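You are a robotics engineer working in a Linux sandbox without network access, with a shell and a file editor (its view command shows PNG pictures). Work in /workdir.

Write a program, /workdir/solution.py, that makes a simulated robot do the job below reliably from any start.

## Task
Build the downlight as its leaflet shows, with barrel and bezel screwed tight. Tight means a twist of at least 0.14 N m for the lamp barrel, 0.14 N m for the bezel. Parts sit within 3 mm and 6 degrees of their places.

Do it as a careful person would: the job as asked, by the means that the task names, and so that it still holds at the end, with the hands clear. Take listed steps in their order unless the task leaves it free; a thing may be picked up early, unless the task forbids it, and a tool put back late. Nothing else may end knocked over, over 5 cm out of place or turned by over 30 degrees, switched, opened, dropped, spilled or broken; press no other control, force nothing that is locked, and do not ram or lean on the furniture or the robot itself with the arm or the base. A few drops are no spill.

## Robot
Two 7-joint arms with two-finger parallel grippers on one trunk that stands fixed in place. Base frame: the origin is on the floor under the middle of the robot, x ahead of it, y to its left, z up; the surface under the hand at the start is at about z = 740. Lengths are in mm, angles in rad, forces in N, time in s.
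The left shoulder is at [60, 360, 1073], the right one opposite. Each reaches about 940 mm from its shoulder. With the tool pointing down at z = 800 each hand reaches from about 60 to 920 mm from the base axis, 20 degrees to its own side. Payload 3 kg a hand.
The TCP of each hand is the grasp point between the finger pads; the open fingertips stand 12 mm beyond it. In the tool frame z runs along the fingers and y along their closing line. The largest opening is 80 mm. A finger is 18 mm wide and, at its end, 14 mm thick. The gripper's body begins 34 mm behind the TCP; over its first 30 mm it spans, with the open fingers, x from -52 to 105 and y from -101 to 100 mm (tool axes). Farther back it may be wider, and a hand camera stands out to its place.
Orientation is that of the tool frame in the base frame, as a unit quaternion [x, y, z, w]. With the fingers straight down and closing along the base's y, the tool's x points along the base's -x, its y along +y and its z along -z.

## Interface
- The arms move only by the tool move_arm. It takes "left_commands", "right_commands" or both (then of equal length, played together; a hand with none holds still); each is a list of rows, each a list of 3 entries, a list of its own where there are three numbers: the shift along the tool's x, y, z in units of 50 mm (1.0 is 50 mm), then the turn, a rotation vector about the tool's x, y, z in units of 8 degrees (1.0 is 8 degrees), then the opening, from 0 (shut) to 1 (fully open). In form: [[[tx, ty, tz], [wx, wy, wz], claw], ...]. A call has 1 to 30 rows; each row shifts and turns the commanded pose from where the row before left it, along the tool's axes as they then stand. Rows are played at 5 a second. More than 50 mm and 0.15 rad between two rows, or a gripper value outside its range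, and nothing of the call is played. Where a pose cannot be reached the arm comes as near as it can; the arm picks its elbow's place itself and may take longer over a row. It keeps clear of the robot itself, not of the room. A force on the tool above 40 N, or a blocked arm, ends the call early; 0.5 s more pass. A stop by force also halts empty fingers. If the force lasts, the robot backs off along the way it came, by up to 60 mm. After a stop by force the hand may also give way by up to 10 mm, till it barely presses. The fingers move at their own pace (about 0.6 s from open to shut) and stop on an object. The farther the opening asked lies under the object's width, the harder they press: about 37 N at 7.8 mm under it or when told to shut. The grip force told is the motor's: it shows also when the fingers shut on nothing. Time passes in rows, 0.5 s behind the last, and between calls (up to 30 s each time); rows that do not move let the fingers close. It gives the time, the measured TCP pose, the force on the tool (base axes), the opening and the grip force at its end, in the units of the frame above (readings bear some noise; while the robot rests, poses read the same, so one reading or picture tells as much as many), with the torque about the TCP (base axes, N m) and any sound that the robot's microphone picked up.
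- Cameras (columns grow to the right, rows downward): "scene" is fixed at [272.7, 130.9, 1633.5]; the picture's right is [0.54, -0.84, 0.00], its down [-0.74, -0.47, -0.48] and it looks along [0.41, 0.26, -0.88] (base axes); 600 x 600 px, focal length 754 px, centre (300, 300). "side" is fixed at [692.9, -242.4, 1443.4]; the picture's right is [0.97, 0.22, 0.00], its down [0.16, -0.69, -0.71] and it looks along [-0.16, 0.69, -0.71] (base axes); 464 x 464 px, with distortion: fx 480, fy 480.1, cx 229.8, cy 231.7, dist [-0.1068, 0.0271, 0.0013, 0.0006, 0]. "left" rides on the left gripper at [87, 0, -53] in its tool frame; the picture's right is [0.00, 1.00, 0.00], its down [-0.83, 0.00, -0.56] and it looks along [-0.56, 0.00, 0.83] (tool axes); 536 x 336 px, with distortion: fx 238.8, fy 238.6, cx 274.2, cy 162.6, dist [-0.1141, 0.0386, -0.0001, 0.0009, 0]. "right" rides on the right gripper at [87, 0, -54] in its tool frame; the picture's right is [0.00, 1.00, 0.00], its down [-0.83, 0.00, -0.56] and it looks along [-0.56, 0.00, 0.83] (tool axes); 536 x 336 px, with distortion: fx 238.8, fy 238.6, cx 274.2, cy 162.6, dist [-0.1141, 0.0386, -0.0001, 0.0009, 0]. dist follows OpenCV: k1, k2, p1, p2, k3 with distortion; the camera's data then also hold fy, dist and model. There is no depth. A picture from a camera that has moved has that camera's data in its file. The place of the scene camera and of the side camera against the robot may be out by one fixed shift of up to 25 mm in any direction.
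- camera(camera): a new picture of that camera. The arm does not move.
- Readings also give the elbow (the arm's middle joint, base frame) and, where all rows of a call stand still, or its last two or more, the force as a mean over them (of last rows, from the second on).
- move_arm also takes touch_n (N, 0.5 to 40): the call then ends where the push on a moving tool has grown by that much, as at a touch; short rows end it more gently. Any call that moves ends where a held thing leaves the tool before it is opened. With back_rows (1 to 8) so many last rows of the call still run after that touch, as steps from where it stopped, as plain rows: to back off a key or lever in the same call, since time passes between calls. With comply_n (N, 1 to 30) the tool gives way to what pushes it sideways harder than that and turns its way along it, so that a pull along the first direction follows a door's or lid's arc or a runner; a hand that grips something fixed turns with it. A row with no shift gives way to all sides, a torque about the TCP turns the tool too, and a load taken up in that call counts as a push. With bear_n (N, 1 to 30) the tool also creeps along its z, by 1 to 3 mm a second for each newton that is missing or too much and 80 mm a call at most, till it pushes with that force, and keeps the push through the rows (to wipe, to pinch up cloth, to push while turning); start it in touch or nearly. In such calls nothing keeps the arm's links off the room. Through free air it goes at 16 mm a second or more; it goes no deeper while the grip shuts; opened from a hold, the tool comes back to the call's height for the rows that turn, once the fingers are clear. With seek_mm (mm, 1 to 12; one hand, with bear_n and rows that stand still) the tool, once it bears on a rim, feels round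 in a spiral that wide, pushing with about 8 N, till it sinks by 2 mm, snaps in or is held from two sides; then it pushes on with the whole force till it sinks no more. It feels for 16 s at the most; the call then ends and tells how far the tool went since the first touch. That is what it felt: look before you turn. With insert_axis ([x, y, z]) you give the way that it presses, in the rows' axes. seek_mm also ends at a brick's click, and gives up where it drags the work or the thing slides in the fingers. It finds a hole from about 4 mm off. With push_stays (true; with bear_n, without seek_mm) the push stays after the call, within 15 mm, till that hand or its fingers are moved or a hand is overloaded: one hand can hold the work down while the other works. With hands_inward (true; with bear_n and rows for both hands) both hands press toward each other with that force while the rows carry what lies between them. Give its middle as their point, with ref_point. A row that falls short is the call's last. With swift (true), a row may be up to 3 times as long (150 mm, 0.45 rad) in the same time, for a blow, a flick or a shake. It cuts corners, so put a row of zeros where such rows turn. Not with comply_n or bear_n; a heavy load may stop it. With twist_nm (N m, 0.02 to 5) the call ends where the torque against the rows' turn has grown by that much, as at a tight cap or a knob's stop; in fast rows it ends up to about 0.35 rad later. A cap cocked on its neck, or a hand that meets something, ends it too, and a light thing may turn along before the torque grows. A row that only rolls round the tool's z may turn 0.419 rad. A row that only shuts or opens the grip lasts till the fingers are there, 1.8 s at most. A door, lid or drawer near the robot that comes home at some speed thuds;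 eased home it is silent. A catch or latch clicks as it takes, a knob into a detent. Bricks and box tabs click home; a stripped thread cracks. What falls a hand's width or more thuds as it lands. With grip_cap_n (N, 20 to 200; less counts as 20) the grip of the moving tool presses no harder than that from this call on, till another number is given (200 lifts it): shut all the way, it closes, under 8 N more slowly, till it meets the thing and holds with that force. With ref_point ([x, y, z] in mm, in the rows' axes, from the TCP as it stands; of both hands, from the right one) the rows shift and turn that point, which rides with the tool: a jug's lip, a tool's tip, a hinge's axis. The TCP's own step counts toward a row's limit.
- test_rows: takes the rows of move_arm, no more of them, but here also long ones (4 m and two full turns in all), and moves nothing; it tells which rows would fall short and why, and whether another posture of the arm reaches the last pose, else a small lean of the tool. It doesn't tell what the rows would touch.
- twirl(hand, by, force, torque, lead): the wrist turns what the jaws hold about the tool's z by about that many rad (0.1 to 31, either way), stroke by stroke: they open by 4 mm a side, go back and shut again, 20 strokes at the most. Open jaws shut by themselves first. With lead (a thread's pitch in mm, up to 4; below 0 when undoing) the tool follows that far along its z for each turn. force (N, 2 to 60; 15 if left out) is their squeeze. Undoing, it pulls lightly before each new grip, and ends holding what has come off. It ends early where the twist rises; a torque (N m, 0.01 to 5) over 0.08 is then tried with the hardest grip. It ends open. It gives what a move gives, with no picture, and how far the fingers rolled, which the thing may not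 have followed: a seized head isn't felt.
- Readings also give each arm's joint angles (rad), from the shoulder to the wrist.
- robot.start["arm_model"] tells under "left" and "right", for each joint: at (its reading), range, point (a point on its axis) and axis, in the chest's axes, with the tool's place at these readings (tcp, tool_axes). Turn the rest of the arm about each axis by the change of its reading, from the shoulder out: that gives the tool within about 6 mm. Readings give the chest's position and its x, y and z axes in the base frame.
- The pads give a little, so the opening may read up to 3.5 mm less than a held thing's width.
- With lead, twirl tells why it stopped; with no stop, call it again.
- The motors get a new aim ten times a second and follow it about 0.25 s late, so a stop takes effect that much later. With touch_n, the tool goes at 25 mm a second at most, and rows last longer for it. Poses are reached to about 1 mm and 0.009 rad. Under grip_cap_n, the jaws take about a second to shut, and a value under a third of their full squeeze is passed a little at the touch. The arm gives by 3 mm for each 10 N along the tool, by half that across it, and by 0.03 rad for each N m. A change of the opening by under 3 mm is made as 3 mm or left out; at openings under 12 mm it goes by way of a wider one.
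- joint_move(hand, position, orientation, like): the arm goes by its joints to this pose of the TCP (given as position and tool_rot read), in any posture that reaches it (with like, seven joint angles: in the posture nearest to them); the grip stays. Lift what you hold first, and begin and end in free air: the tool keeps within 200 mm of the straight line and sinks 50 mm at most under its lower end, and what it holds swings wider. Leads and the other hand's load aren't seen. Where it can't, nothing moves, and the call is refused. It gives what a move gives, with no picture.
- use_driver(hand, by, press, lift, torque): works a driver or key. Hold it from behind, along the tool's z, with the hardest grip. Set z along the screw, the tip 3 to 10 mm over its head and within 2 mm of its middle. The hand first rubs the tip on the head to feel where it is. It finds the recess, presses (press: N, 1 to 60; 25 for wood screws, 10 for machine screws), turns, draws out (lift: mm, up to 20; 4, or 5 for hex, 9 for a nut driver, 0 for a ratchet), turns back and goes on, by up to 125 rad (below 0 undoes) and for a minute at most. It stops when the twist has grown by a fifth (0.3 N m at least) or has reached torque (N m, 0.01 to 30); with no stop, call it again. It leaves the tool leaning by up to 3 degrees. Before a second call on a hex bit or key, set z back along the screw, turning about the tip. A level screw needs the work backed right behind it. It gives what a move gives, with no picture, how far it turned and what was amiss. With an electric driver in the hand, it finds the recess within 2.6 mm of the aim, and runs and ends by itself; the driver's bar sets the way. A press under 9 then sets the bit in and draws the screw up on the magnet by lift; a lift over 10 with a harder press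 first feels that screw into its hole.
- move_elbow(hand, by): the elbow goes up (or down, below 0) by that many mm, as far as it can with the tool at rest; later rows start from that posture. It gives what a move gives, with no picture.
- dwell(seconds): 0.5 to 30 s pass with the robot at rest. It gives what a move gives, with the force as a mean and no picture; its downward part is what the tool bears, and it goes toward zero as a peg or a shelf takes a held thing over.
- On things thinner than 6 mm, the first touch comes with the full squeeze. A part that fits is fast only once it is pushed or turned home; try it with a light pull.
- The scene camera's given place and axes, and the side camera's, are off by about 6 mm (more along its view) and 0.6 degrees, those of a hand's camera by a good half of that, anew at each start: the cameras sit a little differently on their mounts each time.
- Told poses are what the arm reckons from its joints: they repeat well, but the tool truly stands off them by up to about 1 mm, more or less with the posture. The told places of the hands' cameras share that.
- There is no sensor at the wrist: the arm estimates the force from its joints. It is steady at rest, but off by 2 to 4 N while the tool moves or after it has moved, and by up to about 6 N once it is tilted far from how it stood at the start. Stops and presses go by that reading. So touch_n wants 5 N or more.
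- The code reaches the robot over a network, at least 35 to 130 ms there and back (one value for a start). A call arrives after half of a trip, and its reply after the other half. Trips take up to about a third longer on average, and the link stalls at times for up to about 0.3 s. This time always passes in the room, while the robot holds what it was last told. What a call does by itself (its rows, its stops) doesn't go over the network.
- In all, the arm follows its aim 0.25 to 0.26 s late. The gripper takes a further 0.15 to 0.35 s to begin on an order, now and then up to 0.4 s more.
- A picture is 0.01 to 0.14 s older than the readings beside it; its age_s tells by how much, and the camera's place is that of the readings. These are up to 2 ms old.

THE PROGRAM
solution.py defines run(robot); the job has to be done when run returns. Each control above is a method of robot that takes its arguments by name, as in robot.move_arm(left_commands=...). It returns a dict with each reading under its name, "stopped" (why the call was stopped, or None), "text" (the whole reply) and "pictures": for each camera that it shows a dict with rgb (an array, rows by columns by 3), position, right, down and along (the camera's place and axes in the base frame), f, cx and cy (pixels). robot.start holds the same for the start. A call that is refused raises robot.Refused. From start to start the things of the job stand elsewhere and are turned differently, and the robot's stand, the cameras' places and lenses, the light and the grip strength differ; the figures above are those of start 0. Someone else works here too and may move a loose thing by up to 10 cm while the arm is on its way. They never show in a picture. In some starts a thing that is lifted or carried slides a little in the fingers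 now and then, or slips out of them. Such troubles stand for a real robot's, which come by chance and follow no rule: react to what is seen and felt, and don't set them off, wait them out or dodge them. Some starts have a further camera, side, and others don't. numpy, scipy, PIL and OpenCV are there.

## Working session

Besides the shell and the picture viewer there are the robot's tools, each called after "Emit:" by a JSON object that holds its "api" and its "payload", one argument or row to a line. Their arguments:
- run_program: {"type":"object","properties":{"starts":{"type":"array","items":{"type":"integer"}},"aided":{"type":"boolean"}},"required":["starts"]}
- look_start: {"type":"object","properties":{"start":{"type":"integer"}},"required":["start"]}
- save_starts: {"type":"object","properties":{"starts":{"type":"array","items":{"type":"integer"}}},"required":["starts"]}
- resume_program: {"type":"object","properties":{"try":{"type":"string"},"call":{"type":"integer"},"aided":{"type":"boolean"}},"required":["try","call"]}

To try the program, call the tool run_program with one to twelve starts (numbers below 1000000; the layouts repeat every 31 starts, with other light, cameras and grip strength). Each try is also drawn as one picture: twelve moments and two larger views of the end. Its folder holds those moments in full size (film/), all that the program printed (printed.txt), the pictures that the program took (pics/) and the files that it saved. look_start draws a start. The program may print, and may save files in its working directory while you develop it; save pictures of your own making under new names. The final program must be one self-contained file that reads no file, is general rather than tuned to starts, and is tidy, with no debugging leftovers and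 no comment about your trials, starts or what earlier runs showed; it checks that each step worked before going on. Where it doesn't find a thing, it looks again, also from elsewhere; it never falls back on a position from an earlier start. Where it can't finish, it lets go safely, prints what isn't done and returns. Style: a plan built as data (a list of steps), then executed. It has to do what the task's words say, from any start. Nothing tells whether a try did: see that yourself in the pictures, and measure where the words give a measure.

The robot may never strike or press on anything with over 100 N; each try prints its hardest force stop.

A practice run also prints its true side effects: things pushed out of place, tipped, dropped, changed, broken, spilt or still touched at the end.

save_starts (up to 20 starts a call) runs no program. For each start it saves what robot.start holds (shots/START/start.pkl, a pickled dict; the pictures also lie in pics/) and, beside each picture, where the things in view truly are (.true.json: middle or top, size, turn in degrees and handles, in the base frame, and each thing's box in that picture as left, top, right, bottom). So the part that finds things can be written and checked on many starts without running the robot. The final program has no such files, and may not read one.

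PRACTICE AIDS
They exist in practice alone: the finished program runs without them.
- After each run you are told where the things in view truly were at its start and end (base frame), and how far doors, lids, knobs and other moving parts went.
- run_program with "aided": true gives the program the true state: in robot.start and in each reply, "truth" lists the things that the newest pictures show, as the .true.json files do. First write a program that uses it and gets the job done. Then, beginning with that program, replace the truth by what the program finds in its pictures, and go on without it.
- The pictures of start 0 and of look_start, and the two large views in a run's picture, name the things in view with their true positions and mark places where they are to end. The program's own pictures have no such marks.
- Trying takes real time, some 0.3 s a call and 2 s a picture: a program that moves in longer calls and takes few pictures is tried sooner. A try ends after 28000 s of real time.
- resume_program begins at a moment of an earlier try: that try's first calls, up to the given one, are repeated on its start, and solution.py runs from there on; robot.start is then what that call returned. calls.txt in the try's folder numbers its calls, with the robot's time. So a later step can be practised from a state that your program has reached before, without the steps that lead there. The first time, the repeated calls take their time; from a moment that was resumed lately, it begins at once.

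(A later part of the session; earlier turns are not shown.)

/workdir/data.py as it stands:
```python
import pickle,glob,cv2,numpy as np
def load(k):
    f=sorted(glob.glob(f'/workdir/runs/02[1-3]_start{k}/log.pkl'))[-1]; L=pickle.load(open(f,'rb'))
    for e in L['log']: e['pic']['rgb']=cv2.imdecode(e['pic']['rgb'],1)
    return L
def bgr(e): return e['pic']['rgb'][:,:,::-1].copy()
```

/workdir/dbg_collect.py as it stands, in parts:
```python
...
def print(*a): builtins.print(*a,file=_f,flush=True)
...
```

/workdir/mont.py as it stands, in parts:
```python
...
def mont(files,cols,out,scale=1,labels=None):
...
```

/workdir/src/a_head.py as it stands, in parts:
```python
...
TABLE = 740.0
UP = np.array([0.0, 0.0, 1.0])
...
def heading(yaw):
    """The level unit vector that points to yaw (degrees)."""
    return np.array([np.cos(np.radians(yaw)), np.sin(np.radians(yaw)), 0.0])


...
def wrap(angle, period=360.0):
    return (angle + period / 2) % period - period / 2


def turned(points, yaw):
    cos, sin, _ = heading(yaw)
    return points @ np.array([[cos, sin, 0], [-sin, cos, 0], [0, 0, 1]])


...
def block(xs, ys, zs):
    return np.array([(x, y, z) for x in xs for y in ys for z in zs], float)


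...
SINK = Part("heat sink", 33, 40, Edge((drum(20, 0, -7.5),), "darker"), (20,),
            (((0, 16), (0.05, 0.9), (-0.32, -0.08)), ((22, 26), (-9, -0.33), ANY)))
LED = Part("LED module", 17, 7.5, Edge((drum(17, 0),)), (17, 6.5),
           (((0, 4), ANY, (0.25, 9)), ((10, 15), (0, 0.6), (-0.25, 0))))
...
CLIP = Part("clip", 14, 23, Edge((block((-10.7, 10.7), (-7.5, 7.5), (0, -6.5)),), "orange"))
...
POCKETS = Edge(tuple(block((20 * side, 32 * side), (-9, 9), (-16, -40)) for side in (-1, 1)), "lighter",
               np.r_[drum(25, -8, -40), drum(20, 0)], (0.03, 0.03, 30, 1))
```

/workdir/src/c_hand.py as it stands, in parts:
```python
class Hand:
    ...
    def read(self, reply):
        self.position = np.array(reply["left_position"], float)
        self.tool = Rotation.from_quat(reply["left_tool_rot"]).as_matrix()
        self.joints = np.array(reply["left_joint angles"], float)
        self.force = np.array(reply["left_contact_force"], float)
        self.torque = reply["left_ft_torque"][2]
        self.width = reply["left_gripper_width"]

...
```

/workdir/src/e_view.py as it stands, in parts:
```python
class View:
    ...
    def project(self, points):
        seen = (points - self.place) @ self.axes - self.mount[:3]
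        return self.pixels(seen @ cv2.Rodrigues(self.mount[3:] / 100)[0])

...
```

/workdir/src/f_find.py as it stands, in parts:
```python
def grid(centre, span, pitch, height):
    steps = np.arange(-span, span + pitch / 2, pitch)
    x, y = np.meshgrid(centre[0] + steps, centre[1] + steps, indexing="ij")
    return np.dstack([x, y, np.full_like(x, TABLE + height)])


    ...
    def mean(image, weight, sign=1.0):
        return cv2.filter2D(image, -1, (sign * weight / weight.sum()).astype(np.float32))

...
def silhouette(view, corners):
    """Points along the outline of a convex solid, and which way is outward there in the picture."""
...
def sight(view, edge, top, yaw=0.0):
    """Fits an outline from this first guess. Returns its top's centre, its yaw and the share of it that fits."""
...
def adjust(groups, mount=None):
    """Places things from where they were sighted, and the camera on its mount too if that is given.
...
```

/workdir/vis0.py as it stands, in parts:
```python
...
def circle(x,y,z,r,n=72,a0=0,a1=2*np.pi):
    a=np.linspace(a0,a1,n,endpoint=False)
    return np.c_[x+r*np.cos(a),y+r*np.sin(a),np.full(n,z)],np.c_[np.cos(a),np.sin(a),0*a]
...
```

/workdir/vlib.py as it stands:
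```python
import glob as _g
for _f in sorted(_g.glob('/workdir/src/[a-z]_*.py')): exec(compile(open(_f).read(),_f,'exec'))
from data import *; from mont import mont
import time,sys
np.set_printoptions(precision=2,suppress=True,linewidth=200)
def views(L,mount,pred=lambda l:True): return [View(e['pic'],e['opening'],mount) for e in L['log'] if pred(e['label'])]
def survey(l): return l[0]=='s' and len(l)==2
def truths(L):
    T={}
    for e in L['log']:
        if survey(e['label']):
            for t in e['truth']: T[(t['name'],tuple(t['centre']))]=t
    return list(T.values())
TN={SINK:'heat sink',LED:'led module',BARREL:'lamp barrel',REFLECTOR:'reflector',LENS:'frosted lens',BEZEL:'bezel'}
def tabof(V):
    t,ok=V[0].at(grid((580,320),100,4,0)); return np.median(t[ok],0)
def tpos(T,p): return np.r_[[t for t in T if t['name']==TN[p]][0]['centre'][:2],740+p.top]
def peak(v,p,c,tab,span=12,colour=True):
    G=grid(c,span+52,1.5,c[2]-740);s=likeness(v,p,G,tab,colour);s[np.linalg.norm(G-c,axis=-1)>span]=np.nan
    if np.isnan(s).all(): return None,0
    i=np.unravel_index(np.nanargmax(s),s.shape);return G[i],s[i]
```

View /workdir/start0/pics/000_scene.png

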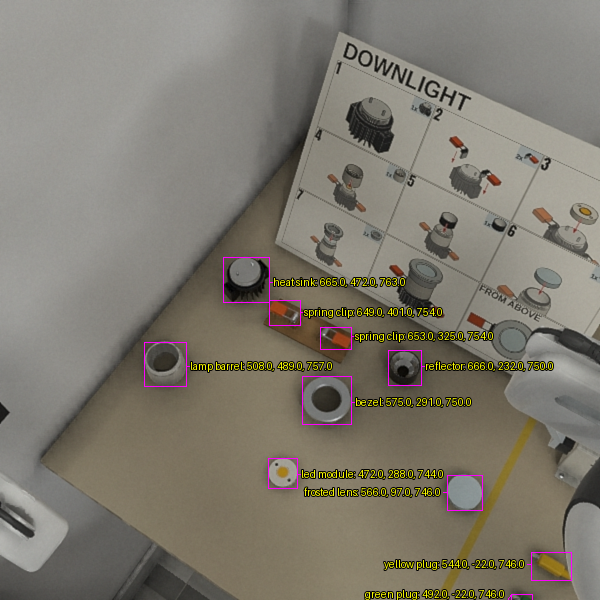

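```bash
cd /workdir && cat > t16.py <<'E'
exec(open('vlib.py').read())
ims=[];lab=[]
for k in (0,3,5,9):
    L=load(k)
    for e in L['log']:
        if e['label'].startswith('spring'): ims.append(bgr(e)[40:336,118:418]);lab.append(f"{k} {e['label']}")
mont(ims,4,'pics/a.png',labels=lab)
ims=[]
for k in (0,14):
    L=load(k)
    ims+=[bgr(e) for e in L['log'] if survey(e['label'])][:6]
    print([e['label'] for e in L['log']])
mont(ims,3,'pics/b.png')
E
python3 t16.py
```

```text
['s0', 's1', 's2', 's3', 's4', 'heat sink hi', 'heat sink lo', 'heat sink c0', 'led module hi', 'led module lo', 'spring clip hi', 'spring clip lo', 'spring clip hi', 'spring clip lo', 'reflector hi', 'reflector lo', 'frosted lens hi', 'frosted lens lo', 'lamp barrel hi', 'lamp barrel lo', 'bezel hi', 'bezel lo']
['s0', 's1', 's2', 's3', 's4', 'heat sink hi', 'heat sink lo', 'heat sink c0', 'heat sink c1', 'led module hi', 'led module lo', 'spring clip hi', 'spring clip lo', 'spring clip hi', 'spring clip lo', 'reflector hi', 'reflector lo', 'frosted lens hi', 'frosted lens lo', 'lamp barrel hi', 'lamp barrel lo', 'bezel hi', 'bezel lo']
```

View /workdir/pics/a.png

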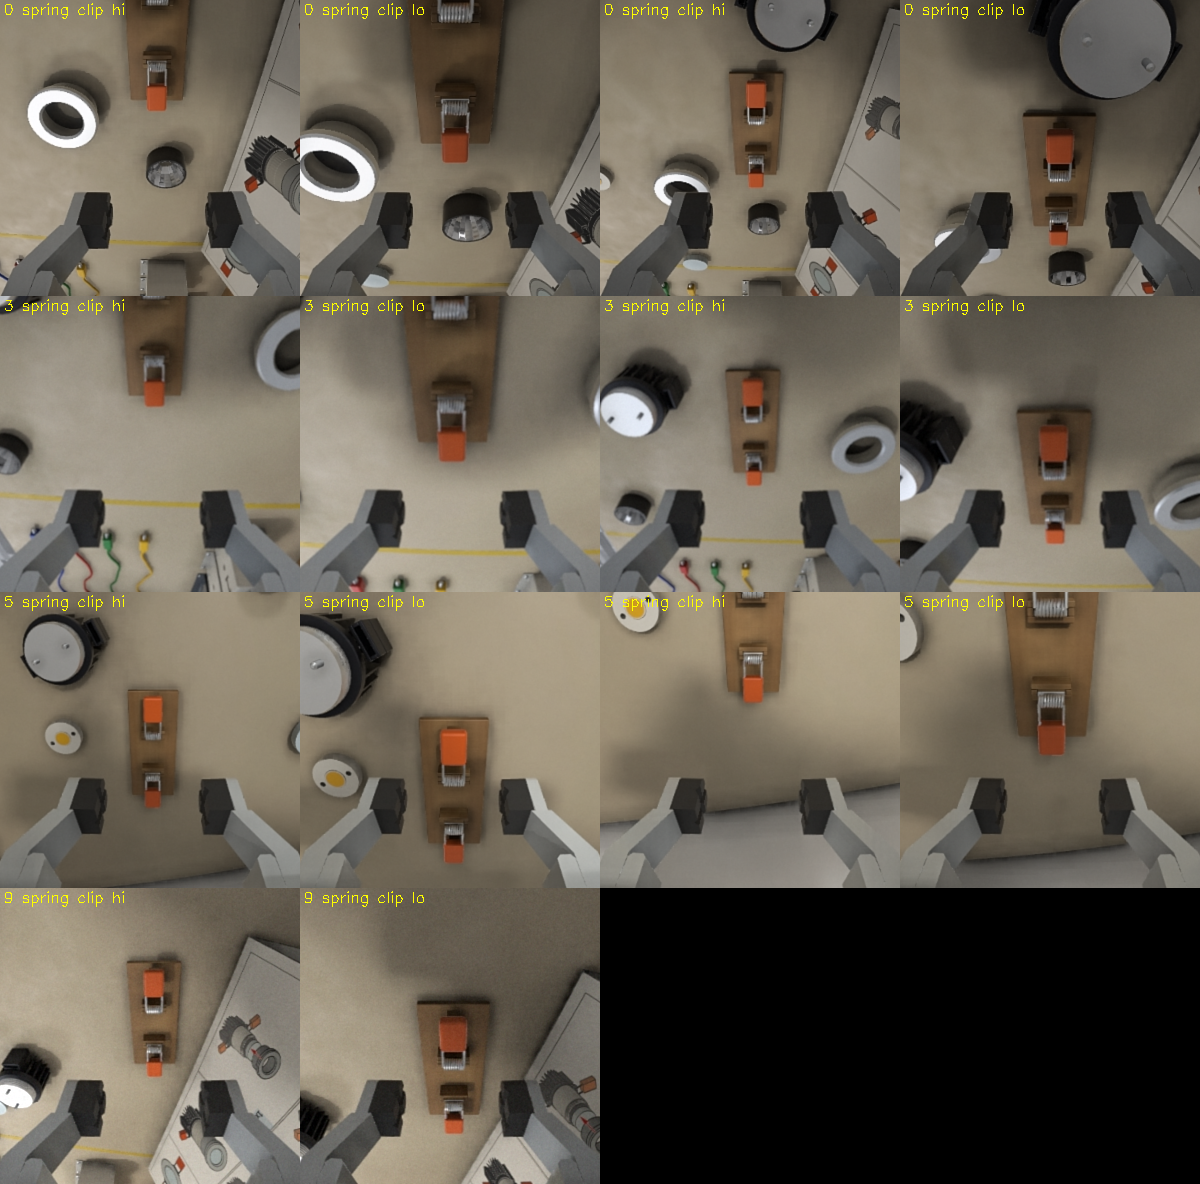

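View /workdir/pics/b.png

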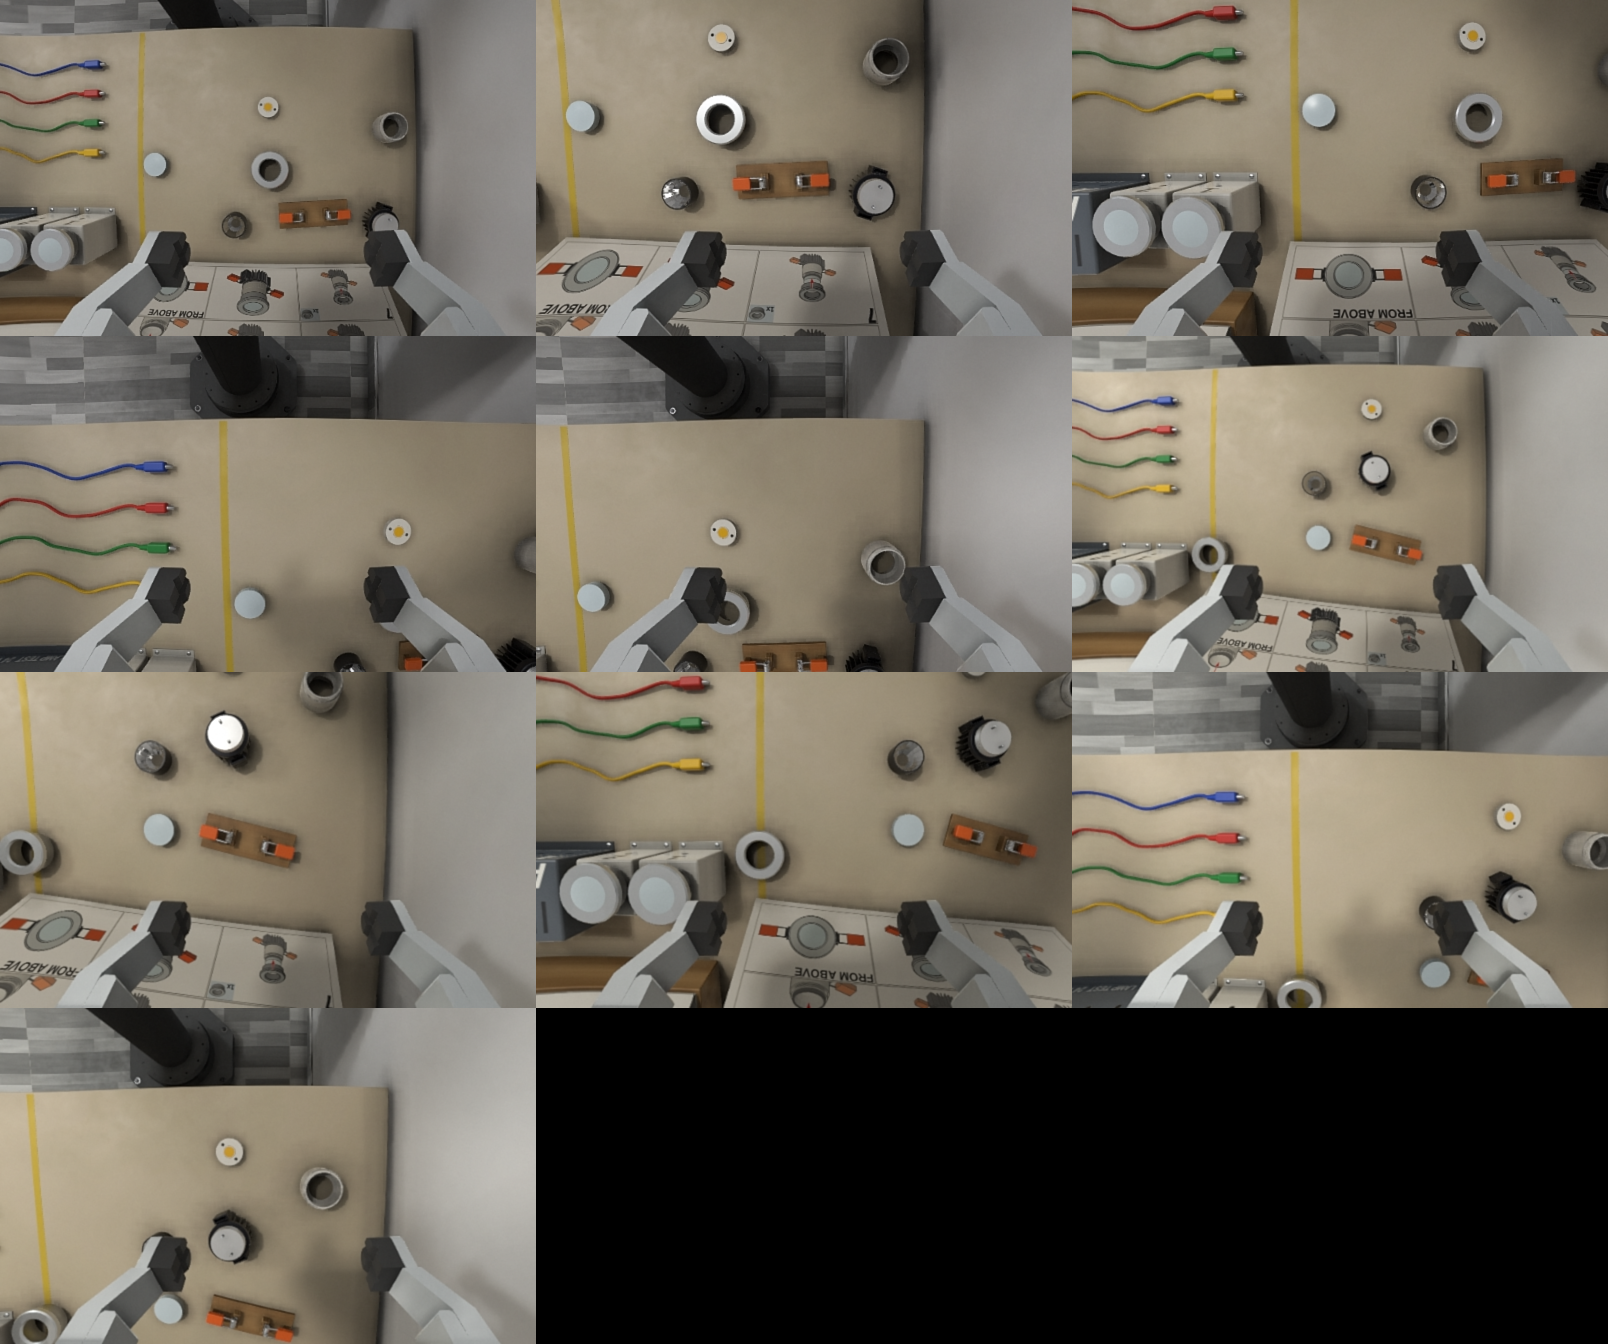

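```bash
cd /workdir && cat > t17.py <<'E'
exec(open('vlib.py').read())
cal=pickle.load(open('cal.pkl','rb'))
A={'pad':[],'hold':[],'plug':[],'led':[],'coil':[]}
for k in range(16):
    L=load(k);V=views(L,cal[k],survey);T=truths(L);tab=tabof(V)
    for v in views(L,cal[k],lambda l:survey(l) or l.startswith('spring')):
        for t in T:
            c=np.r_[t['centre'][:2],740]
            if t['name']=='spring clip': pts=[('pad',c+8.5*heading(t['yaw'])+23*UP),('coil',c-12*heading(t['yaw'])+20*UP),('hold',c-38*heading(t['yaw'])+5*UP)]
            elif t['name']=='red plug': pts=[('plug',c+10*UP)]
            elif t['name']=='led module': pts=[('led',c+7*UP)]
            else: continue
            for n,p in pts:
                tn,ok=v.at(grid(p,2,1,p[2]-740))
                if ok.all() and np.linalg.norm((p-v.place)[:2])<1.2*(v.place[2]-p[2]): A[n].append(tn.reshape(-1,3).mean(0)-tab)
for n,a in A.items():
    a=np.array(a);rg=a[:,1]/2-a[:,2];gb=a[:,1]/2+a[:,2]
    print(n,len(a),'r-g',np.percentile(rg,[0,2,50,98,100]),'g-b',np.percentile(gb,[0,2,50,98,100]),'L',np.percentile(a[:,0],[0,50,100]))
# fit
for k in range(16):
    L=load(k);T=[t for t in truths(L) if t['name']=='spring clip'];o=[]
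    W=views(L,cal[k],lambda l:l.startswith('spring'))
    for j in range(0,len(W),2):
        t=min(T,key=lambda t:np.linalg.norm(np.array(t['centre'][:2])-[e for e in L['log'] if e['label'].startswith('spring')][j]['pos'][:2]))
        c=np.r_[t['centre'][:2],763]+8.5*heading(t['yaw']);r=[]
        for v in W[j:j+2]:
            p,y,sh=sight(v,CLIP.edge,c,t['yaw']);p,y,sh=sight(v,CLIP.edge,p,y)
            r.append(np.r_[turned(p-c,-t['yaw'])[:2],y-t['yaw'],sh])
        print(k,r[0],r[1],r[0]-r[1])
E
python3 t17.py
```

```text
pad 180 r-g [0.49 0.62 0.69 0.73 0.74] g-b [0.14 0.3  0.48 0.6  0.64] L [-1.07 -0.61 -0.07]
hold 234 r-g [-0.03 -0.01  0.16  0.18  0.18] g-b [-0.09 -0.07  0.21  0.24  0.25] L [-0.92 -0.51 -0.12]
plug 39 r-g [0.6  0.61 0.82 0.95 0.95] g-b [-0.13 -0.13 -0.09 -0.05 -0.04] L [-0.6  -0.4  -0.13]
led 65 r-g [0.01 0.03 0.18 0.2  0.21] g-b [0.02 0.07 0.98 1.29 1.39] L [-0.63 -0.28  0.27]
coil 213 r-g [-0.06 -0.05  0.05  0.16  0.22] g-b [-0.13 -0.12 -0.    0.19  0.26] L [-1.58 -0.72 -0.04]
0 [ 1.71 -1.7   0.31  0.52] [ 0.37 -1.71 -0.41  0.85] [ 1.34  0.02  0.72 -0.33]
0 [-0.69  1.62  0.72  0.72] [-0.49  0.71 -0.29  0.55] [-0.19  0.91  1.01  0.16]
1 [ 0.76 -0.8   4.47  0.71] [-0.02 -0.15  0.36  0.84] [ 0.78 -0.65  4.12 -0.13]
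1 [0.92 0.13 0.36 0.67] [ 1.28 -0.19  0.01  0.82] [-0.37  0.32  0.35 -0.15]
2 [ 2.3  -0.39  2.43  0.74] [1.76 0.15 0.11 0.83] [ 0.54 -0.54  2.32 -0.09]
2 [-3.12  0.12 -1.68  0.71] [-2.    0.03 -1.01  0.74] [-1.12  0.09 -0.67 -0.03]
3 [-1.29 -1.35  0.47  0.7 ] [-1.45 -1.03  0.15  0.72] [ 0.16 -0.32  0.32 -0.03]
3 [-0.48  1.66 -0.82  0.65] [-0.    0.79  1.06  0.66] [-0.47  0.87 -1.88 -0.02]
4 [-0.38 -0.71  1.69  0.63] [-0.55 -0.92 -0.02  0.79] [ 0.18  0.21  1.71 -0.16]
4 [-0.34  0.78  5.28  0.6 ] [-0.18  1.33 -0.16  0.66] [-0.16 -0.55  5.44 -0.06]
5 [ 0.22  0.77 -2.52  0.69] [-0.47  0.09  1.43  0.64] [ 0.69  0.69 -3.95  0.05]
5 [ 0.64 -0.52 -0.59  0.67] [ 1.02 -0.48 -0.32  0.86] [-0.37 -0.04 -0.27 -0.19]
6 [ 1.95 -1.13  2.24  0.62] [ 0.53  0.14 -1.09  0.8 ] [ 1.42 -1.27  3.33 -0.18]
6 [-1.   -0.36 -0.01  0.68] [-1.05 -0.52 -0.32  0.71] [ 0.04  0.16  0.31 -0.03]
7 [-2.43  0.67 -2.05  0.68] [-1.07  0.06 -0.06  0.84] [-1.36  0.61 -1.99 -0.16]
7 [ 3.31  0.82 -3.83  0.61] [ 2.45  0.18 -0.01  0.74] [ 0.86  0.64 -3.82 -0.13]
8 [ 0.64 -0.9   1.02  0.56] [-0.52 -0.66  0.32  0.8 ] [ 1.16 -0.24  0.69 -0.24]
8 [-0.81  1.23  0.08  0.71] [ 0.51  1.52 -1.91  0.77] [-1.32 -0.28  1.98 -0.06]
9 [-1.3  -0.78 -1.03  0.66] [-1.05 -0.08 -1.64  0.68] [-0.26 -0.7   0.61 -0.02]
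10 [0.25 0.4  0.45 0.58] [ 1.44  0.7  -0.56  0.85] [-1.19 -0.3   1.01 -0.27]
10 [ 0.23 -0.12 -0.18  0.69] [ 0.72 -0.14 -0.62  0.76] [-0.5   0.02  0.44 -0.07]
11 [-0.5  -0.35 -1.71  0.66] [-0.14 -0.36 -0.62  0.76] [-0.36  0.01 -1.09 -0.11]
11 [ 0.78  0.21 -0.02  0.73] [-0.39 -0.04 -0.24  0.48] [1.17 0.25 0.21 0.25]
12 [-0.71 -0.56  2.94  0.72] [-1.48 -0.04  0.92  0.79] [ 0.77 -0.52  2.01 -0.07]
12 [-1.03  0.97 -0.67  0.72] [ 0.41  1.53 -3.89  0.67] [-1.44 -0.57  3.22  0.04]
13 [ 1.1  -0.42  2.68  0.57] [ 0.59 -1.04  0.35  0.8 ] [ 0.51  0.62  2.33 -0.23]
13 [-0.79 -0.15  1.78  0.73] [-0.68 -0.19 -0.42  0.84] [-0.1   0.04  2.2  -0.1 ]
14 [-0.59 -1.41 -2.84  0.68] [-0.09 -1.02  0.19  0.88] [-0.5  -0.39 -3.03 -0.2 ]
14 [ 1.31  2.24 -3.52  0.67] [ 1.34  1.56 -0.65  0.8 ] [-0.03  0.68 -2.87 -0.14]
15 [-0.21 -0.29 -1.98  0.71] [ 0.09 -0.59 -0.26  0.7 ] [-0.3   0.29 -1.71  0.01]
```

```bash
cd /workdir && cat > t18.py <<'E'
exec(open('vlib.py').read())
cal=pickle.load(open('cal.pkl','rb'))
def paddles(view,points,table,thr=.42):
    tones,seen=view.at(points);_,warm,green=(tones-table).transpose(2,0,1)
    mask=(warm/2-green>thr)&(warm/2+green>.1)&seen
    pitch=points[1,0,0]-points[0,0,0]
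    lab,n=ndimage.label(mask);out=[]
    for i in range(1,n+1):
        m=lab==i;a=m.sum()*pitch**2
        if 150<a<800 and seen[ndimage.binary_dilation(m,iterations=2)].all(): out.append((points[m].mean(0),a))
    return out
for thr,h in((.42,20),(.35,20),(.5,20),(.42,21),(.42,19)):
  D=[];S=[];AR=[];SEP=[]
  for k in range(16):
    L=load(k);T=[t for t in truths(L) if t['name']=='spring clip'];V=views(L,cal[k],survey);tab=tabof(V)
    E=[e for e in L['log'] if e['label'].startswith('spring')];W=views(L,cal[k],lambda l:l.startswith('spring'));lo=[]
    for j in range(0,len(W),2):
        t=min(T,key=lambda t:np.linalg.norm(np.array(t['centre'][:2])-E[j]['pos'][:2]))
        c=np.r_[t['centre'][:2],740+h]+8.5*heading(t['yaw']);r=[]
        for v in W[j:j+2]+V:
            P=paddles(v,grid(c,30,.4,h),tab,thr)
            if P: r.append(P[0][0]);AR.append(P[0][1])
        yaw=np.degrees(np.arctan2(*(W[j].place-E[j]['pos'])[1::-1]))
        D.append(turned(r[0]-r[1],-yaw)[:2]);S.append(turned(np.mean(r[2:],0)-r[1],-yaw)[:2]);lo.append(r[1])
    if len(lo)==2: SEP.append(np.linalg.norm(lo[0]-lo[1]))
  D,S=np.array(D),np.array(S);print(thr,h,D.mean(0),D.std(0),'survey',S.mean(0),S.std(0),np.percentile(AR,[0,50,100]),'sep',np.mean(SEP),np.std(SEP))
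E
python3 t18.py
```

```text
0.42 20 [-0.   -0.04] [0.41 0.25] survey [ 0.22 -0.04] [0.59 0.42] [317.12 364.16 471.52] sep 93.69322066116509 0.720257361543737
0.35 20 [ 0.06 -0.04] [0.45 0.25] survey [ 0.28 -0.  ] [0.59 0.43] [342.72 407.2  524.48] sep 93.537915934271 0.7237085416566753
0.5 20 [-0.16 -0.05] [0.44 0.25] survey [ 0.06 -0.05] [0.58 0.42] [265.92 322.24 405.44] sep 93.94278183387196 0.599302714195162
0.42 21 [-0.34 -0.04] [0.44 0.25] survey [-0.54 -0.05] [0.6  0.55] [314.72 362.88 468.48] sep 93.35503587272295 0.7135809091424726
0.42 19 [ 0.33 -0.04] [0.4  0.25] survey [ 1.   -0.02] [0.7 0.5] [319.52 367.2  473.6 ] sep 94.01645151047994 1.1553853539304515
```

```bash
cd /workdir && cat > t19.py <<'E'
exec(open('vlib.py').read())
cal=pickle.load(open('cal.pkl','rb'))
def holes(view,top):
    tones,seen=view.at(top+np.array([11,12,13])[:,None,None]*np.array([heading(a) for a in range(0,360,2)]))
    light=tones[...,0].mean(0);dark=(np.median(light)-light-.08).clip(0)
    z=(dark**2*np.exp(2j*np.radians(np.arange(0,360,2)))).sum()
    return np.degrees(np.angle(z))/2,abs(z)/(dark**2).sum(),dark.max()
for k in range(16):
    L=load(k);T=truths(L);tab=tabof(views(L,cal[k],survey));t=[t for t in T if t['name']=='led module'][0];o=[]
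    for v in views(L,cal[k],lambda l:l.startswith('led')):
        g,s=peak(v,LED,tpos(T,LED),tab)
        if s<.4: continue
        g,_,sh=sight(v,LED.edge,g);y,q,d=holes(v,g);o+=[wrap(y-t['yaw'],180),q,d]
    print(k,np.array(o))
E
python3 t19.py; cat runs/022_start4/printed.txt | cut -c1-300 | head -30; python3 - <<'E'
import pickle
s=pickle.load(open('/workdir/shots/0/start.pkl','rb'));print(s.keys());print(s['arm_model']['left']['range'])
E
```

```text
0 [ 0.06  0.99  1.3  -0.2   0.99  1.36]
1 [-0.19  0.99  1.11 -0.19  0.99  1.23]
2 [-0.26  0.99  0.9  -0.3   0.99  1.33]
3 [0.09 0.99 0.78 0.42 0.99 0.83]
4 [0.49 0.99 0.93 0.52 0.99 1.01]
5 [0.09 0.99 0.85]
6 [-0.03  0.99  1.33 -0.17  0.99  1.44]
7 [0.18 0.99 0.95 0.55 0.99 1.22]
8 [0.38 0.99 0.73 0.19 0.99 0.96]
9 [-0.5   0.99  1.23 -0.21  0.98  1.41]
10 [ 0.03  0.99  1.1  -0.19  0.99  1.28]
11 [0.35 0.99 0.96 0.15 0.99 1.21]
12 [-0.3   0.99  0.68 -0.47  0.99  0.98]
13 [0.12 0.99 1.45 0.34 0.99 1.43]
14 [0.61 0.99 0.91 0.18 0.99 1.46]
15 [0.27 0.99 0.93 0.11 0.99 1.13]
dict_keys(['stopped', 'text', 'time_s', 'left_position', 'left_tool_rot', 'left_contact_force', 'left_ft_torque', 'left_gripper_width', 'left_grasp_force', 'left_joint angles', 'left_elbow', 'right_position', 'right_tool_rot', 'right_contact_force', 'right_ft_torque', 'right_gripper_width', 'right_grasp_force', 'right_joint angles', 'right_elbow', 'chest position', 'chest axes', 'pictures', 'arm_model'])
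[[-2.86234, 2.86234], [-1.72788, 1.72788], [-2.86234, 2.86234], [0.10472, 3.03687], [-2.86234, 2.86234], [-0.57596, 3.12414], [-3.64774, 2.07694]]
```

```bash
cd /workdir && python3 - <<'E'
import re
s=open('src/f_find.py').read()
s+='''def paddles(view, points, table):
    """The middles of the orange paddles that are wholly seen on a level grid."""
    tones, seen = view.at(points)
    _, warm, green = (tones - table).transpose(2, 0, 1)
    labels, count = ndimage.label(seen & (warm / 2 - green > 0.42) & (warm / 2 + green > 0.1))
    cut = labels[ndimage.binary_dilation(~seen, iterations=2, border_value=1)]
    cell = (points[1, 0, 0] - points[0, 0, 0]) ** 2
    patches = [points[labels == label] for label in range(1, count + 1) if label not in cut]
    return [patch.mean(0) for patch in patches if 180 < len(patch) * cell < 650]


def clip_yaw(views, paddle, table):
    """Which way a paddle points: away from the brown holder."""
    yaws = np.arange(-180, 180, 1.0)
    plate = block(np.arange(-102, 9, 3), np.arange(-21, 22, 3), [0])
    points = np.r_[paddle[:2], TABLE + 5] + np.array([turned(plate, yaw) for yaw in yaws])
    score = np.zeros(len(yaws))
    for view in views:
        tones, seen = view.at(points)
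        score += (seen * ((tones[..., 1] - table[1]).clip(0.1, 0.3) - 0.15)).sum(1)
    return yaws[ndimage.gaussian_filter1d(score, 2, mode="wrap").argmax()]


def holes_yaw(view, top):
    """The line through the LED module's two dark holes."""
    angles = np.arange(0, 360, 2)
    tones, _ = view.at(top + np.multiply.outer([11, 12, 13], [heading(angle) for angle in angles]))
    light = tones[..., 0].mean(0)
    dark = (np.median(light) - light - 0.08).clip(0)
    return np.angle((dark ** 2 * np.exp(2j * np.radians(angles))).sum(), deg=True) / 2


def pockets_yaw(views, top, guesses=range(0, 180, 10)):
    """The line through the heat sink's two pockets."""
    fits = np.array([[sight(view, POCKETS, top, guess)[1:] for view in views] for guess in guesses])
    yaws, shares = fits[fits[..., 1].sum(1).argmax()].T
    return np.average(yaws, weights=shares ** 4 + 1e-9)


'''
open('src/f_find.py','w').write(s)
E
cat > t20.py <<'E'
exec(open('vlib.py').read())
cal=pickle.load(open('cal.pkl','rb'))
for k in range(16):
    L=load(k);TT=truths(L);T=[t for t in TT if t['name']=='spring clip'];V=views(L,cal[k],survey);tab=tabof(V)
    E=[e for e in L['log'] if e['label'].startswith('spring')];W=views(L,cal[k],lambda l:l.startswith('spring'));o=[]
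    for j in range(0,len(W),2):
        t=min(T,key=lambda t:np.linalg.norm(np.array(t['centre'][:2])-E[j]['pos'][:2]))
        c=np.r_[t['centre'][:2],760]+8.5*heading(t['yaw'])
        p=paddles(W[j+1],grid(c,30,.4,20),tab)[0]
        o+=[wrap(clip_yaw(vs,p,tab)-t['yaw']) for vs in(V,W[j:j+1],W[j:j+2])]
    t0=time.time()
    H=views(L,cal[k],lambda l:l.startswith('heat'));c=tpos(TT,SINK)
    c=adjust([(c,[(v,v.project(sight(v,SINK.edge,peak(v,SINK,c,tab)[0])[0])) for v in H])])[0]
    ty=[t for t in TT if t['name']=='heat sink'][0]['yaw']
    print(k,o,np.array([wrap(pockets_yaw(vs,c)-ty,180) for vs in (H[:2],H,V)]),round(time.time()-t0,1),[len(paddles(v,grid((600,300),450,1.5,20),tab)) for v in V])
E
python3 t20.py
```

```text
0 [np.float64(0.0), np.float64(-1.0), np.float64(-1.0), np.float64(0.0), np.float64(0.0), np.float64(0.0)] [0.2  0.33 0.85] 3.7 [3, 3, 4, 0, 0]
1 [np.float64(2.0), np.float64(0.0), np.float64(0.0), np.float64(-2.0), np.float64(-1.0), np.float64(0.0)] [-0.01  0.93  0.23] 4.4 [0, 5, 0, 2]
2 [np.float64(0.0), np.float64(-1.0), np.float64(-1.0), np.float64(-1.0), np.float64(0.0), np.float64(0.0)] [ 0.4  -0.04  1.17] 4.3 [2, 4, 3, 0, 1]
3 [np.float64(1.0), np.float64(0.0), np.float64(0.0), np.float64(0.0), np.float64(1.0), np.float64(1.0)] [1.24 0.94 0.67] 4.1 [2, 0, 2, 1, 1]
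4 [np.float64(0.0), np.float64(-1.0), np.float64(0.0), np.float64(0.0), np.float64(0.0), np.float64(0.0)] [-0.03  0.09  0.82] 3.6 [4, 3, 4, 1, 2]
5 [np.float64(0.0), np.float64(0.0), np.float64(0.0), np.float64(0.0), np.float64(0.0), np.float64(0.0)] [0.27 0.39 0.51] 2.6 [2, 3, 1, 1]
6 [np.float64(1.0), np.float64(-1.0), np.float64(-1.0), np.float64(-1.0), np.float64(0.0), np.float64(0.0)] [-0.59 -1.12 -0.5 ] 2.8 [1, 3, 0, 1]
7 [np.float64(1.0), np.float64(-1.0), np.float64(0.0), np.float64(-1.0), np.float64(0.0), np.float64(0.0)] [-0.39 -0.95 -0.42] 2.6 [2, 4, 0, 1]
8 [np.float64(1.0), np.float64(0.0), np.float64(0.0), np.float64(0.0), np.float64(1.0), np.float64(1.0)] [-15.38  -0.17  -4.87] 2.8 [2, 3, 4, 1, 2]
9 [np.float64(-1.0), np.float64(1.0), np.float64(0.0)] [-0.29 -0.09 -0.45] 2.7 [1, 2, 4, 0, 0]
10 [np.float64(0.0), np.float64(0.0), np.float64(0.0), np.float64(0.0), np.float64(0.0), np.float64(0.0)] [ 0.48  0.06 -0.18] 2.9 [3, 3, 4, 0, 2]
11 [np.float64(-1.0), np.float64(0.0), np.float64(0.0), np.float64(0.0), np.float64(0.0), np.float64(0.0)] [-0.1   0.01  0.27] 2.9 [3, 4, 3, 0, 2]
12 [np.float64(1.0), np.float64(0.0), np.float64(0.0), np.float64(-1.0), np.float64(1.0), np.float64(0.0)] [-0.21 -0.18  0.59] 2.6 [2, 4, 0, 2]
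13 [np.float64(0.0), np.float64(-1.0), np.float64(-1.0), np.float64(-1.0), np.float64(-1.0), np.float64(-1.0)] [0.58 0.56 0.81] 2.8 [1, 3, 3, 0, 1]
14 [np.float64(1.0), np.float64(0.0), np.float64(0.0), np.float64(-1.0), np.float64(-1.0), np.float64(-1.0)] [0.4  0.18 0.16] 2.8 [3, 3, 4, 0, 1]
15 [np.float64(0.0), np.float64(-1.0), np.float64(-1.0)] [-0.46 -0.42 -0.49] 2.9 [2, 3, 3, 0, 1]
```

```bash
cd /workdir && cat > t21.py <<'E'
exec(open('vlib.py').read())
cal=pickle.load(open('cal.pkl','rb'));ims=[]
for k in (8,3,6):
    L=load(k);TT=truths(L);V=views(L,cal[k],survey);tab=tabof(V)
    H=views(L,cal[k],lambda l:l.startswith('heat'));c=tpos(TT,SINK)
    c=adjust([(c,[(v,v.project(sight(v,SINK.edge,peak(v,SINK,c,tab)[0])[0])) for v in H])])[0]
    ty=[t for t in TT if t['name']=='heat sink'][0]['yaw']
    for v in H:
        print(k,np.array([sight(v,POCKETS,c,ty+d)[1:] for d in(-20,-10,-5,0,5,10)]).T-[[ty],[0]])
        uv=v.project(c-UP*15);n=130
        im=cv2.resize(cv2.getRectSubPix(v.rgb[...,::-1].astype(np.uint8),(n,n),tuple(uv)),(390,390),interpolation=cv2.INTER_CUBIC)
        im=(255*(im/255.)**.6).astype(np.uint8)
        for s in POCKETS.solids:
            for p in (v.project(silhouette(v,c+turned(s,ty))[0])-uv+n/2)*3: cv2.circle(im,tuple(p.round().astype(int)),0,(0,255,0),1)
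        ims.append(im)
    while len(ims)%4: ims.append(None)
mont(ims,4,'pics/a.png')
E
python3 t21.py
```

```text
8 [[-14.57  -9.71  -0.01  -0.05   0.     4.53]
 [  0.54   0.36   0.38   0.38   0.33   0.4 ]]
8 [[-18.74 -11.38  -7.15  -0.52  -0.37   6.81]
 [  0.55   0.57   0.46   0.81   0.81   0.46]]
8 [[-13.36  -2.2   -1.77  -0.9    1.04   8.37]
 [  0.42   0.75   0.75   0.74   0.6    0.47]]
8 [[-20.08  -2.51   0.68   0.68   0.69   2.3 ]
 [  0.31   0.73   0.82   0.82   0.82   0.75]]
3 [[-15.92  -7.37  -7.36   1.13   1.13   7.67]
 [  0.34   0.39   0.39   0.69   0.69   0.49]]
3 [[-17.81 -11.04   1.19   1.31   1.81   9.6 ]
 [  0.62   0.67   0.85   0.85   0.78   0.59]]
3 [[-15.72  -8.45  -1.42   0.51   2.     2.55]
 [  0.38   0.46   0.8    0.71   0.69   0.69]]
3 [[-13.08  -5.04   0.59   0.62   0.62   5.64]
 [  0.33   0.48   0.79   0.8    0.79   0.52]]
6 [[-15.81  -0.6   -0.56  -0.25  -0.31  10.86]
 [  0.4    0.78   0.8    0.76   0.76   0.48]]
6 [[-18.64  -5.3   -0.78  -0.77  -0.72   7.09]
 [  0.37   0.3    0.77   0.79   0.79   0.4 ]]
6 [[-19.71  -6.92  -2.05  -0.99   4.47   4.5 ]
 [  0.41   0.46   0.76   0.85   0.45   0.45]]
6 [[-16.14  -7.36  -1.61  -0.04   0.65   5.38]
 [  0.3    0.4    0.75   0.74   0.79   0.46]]
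```

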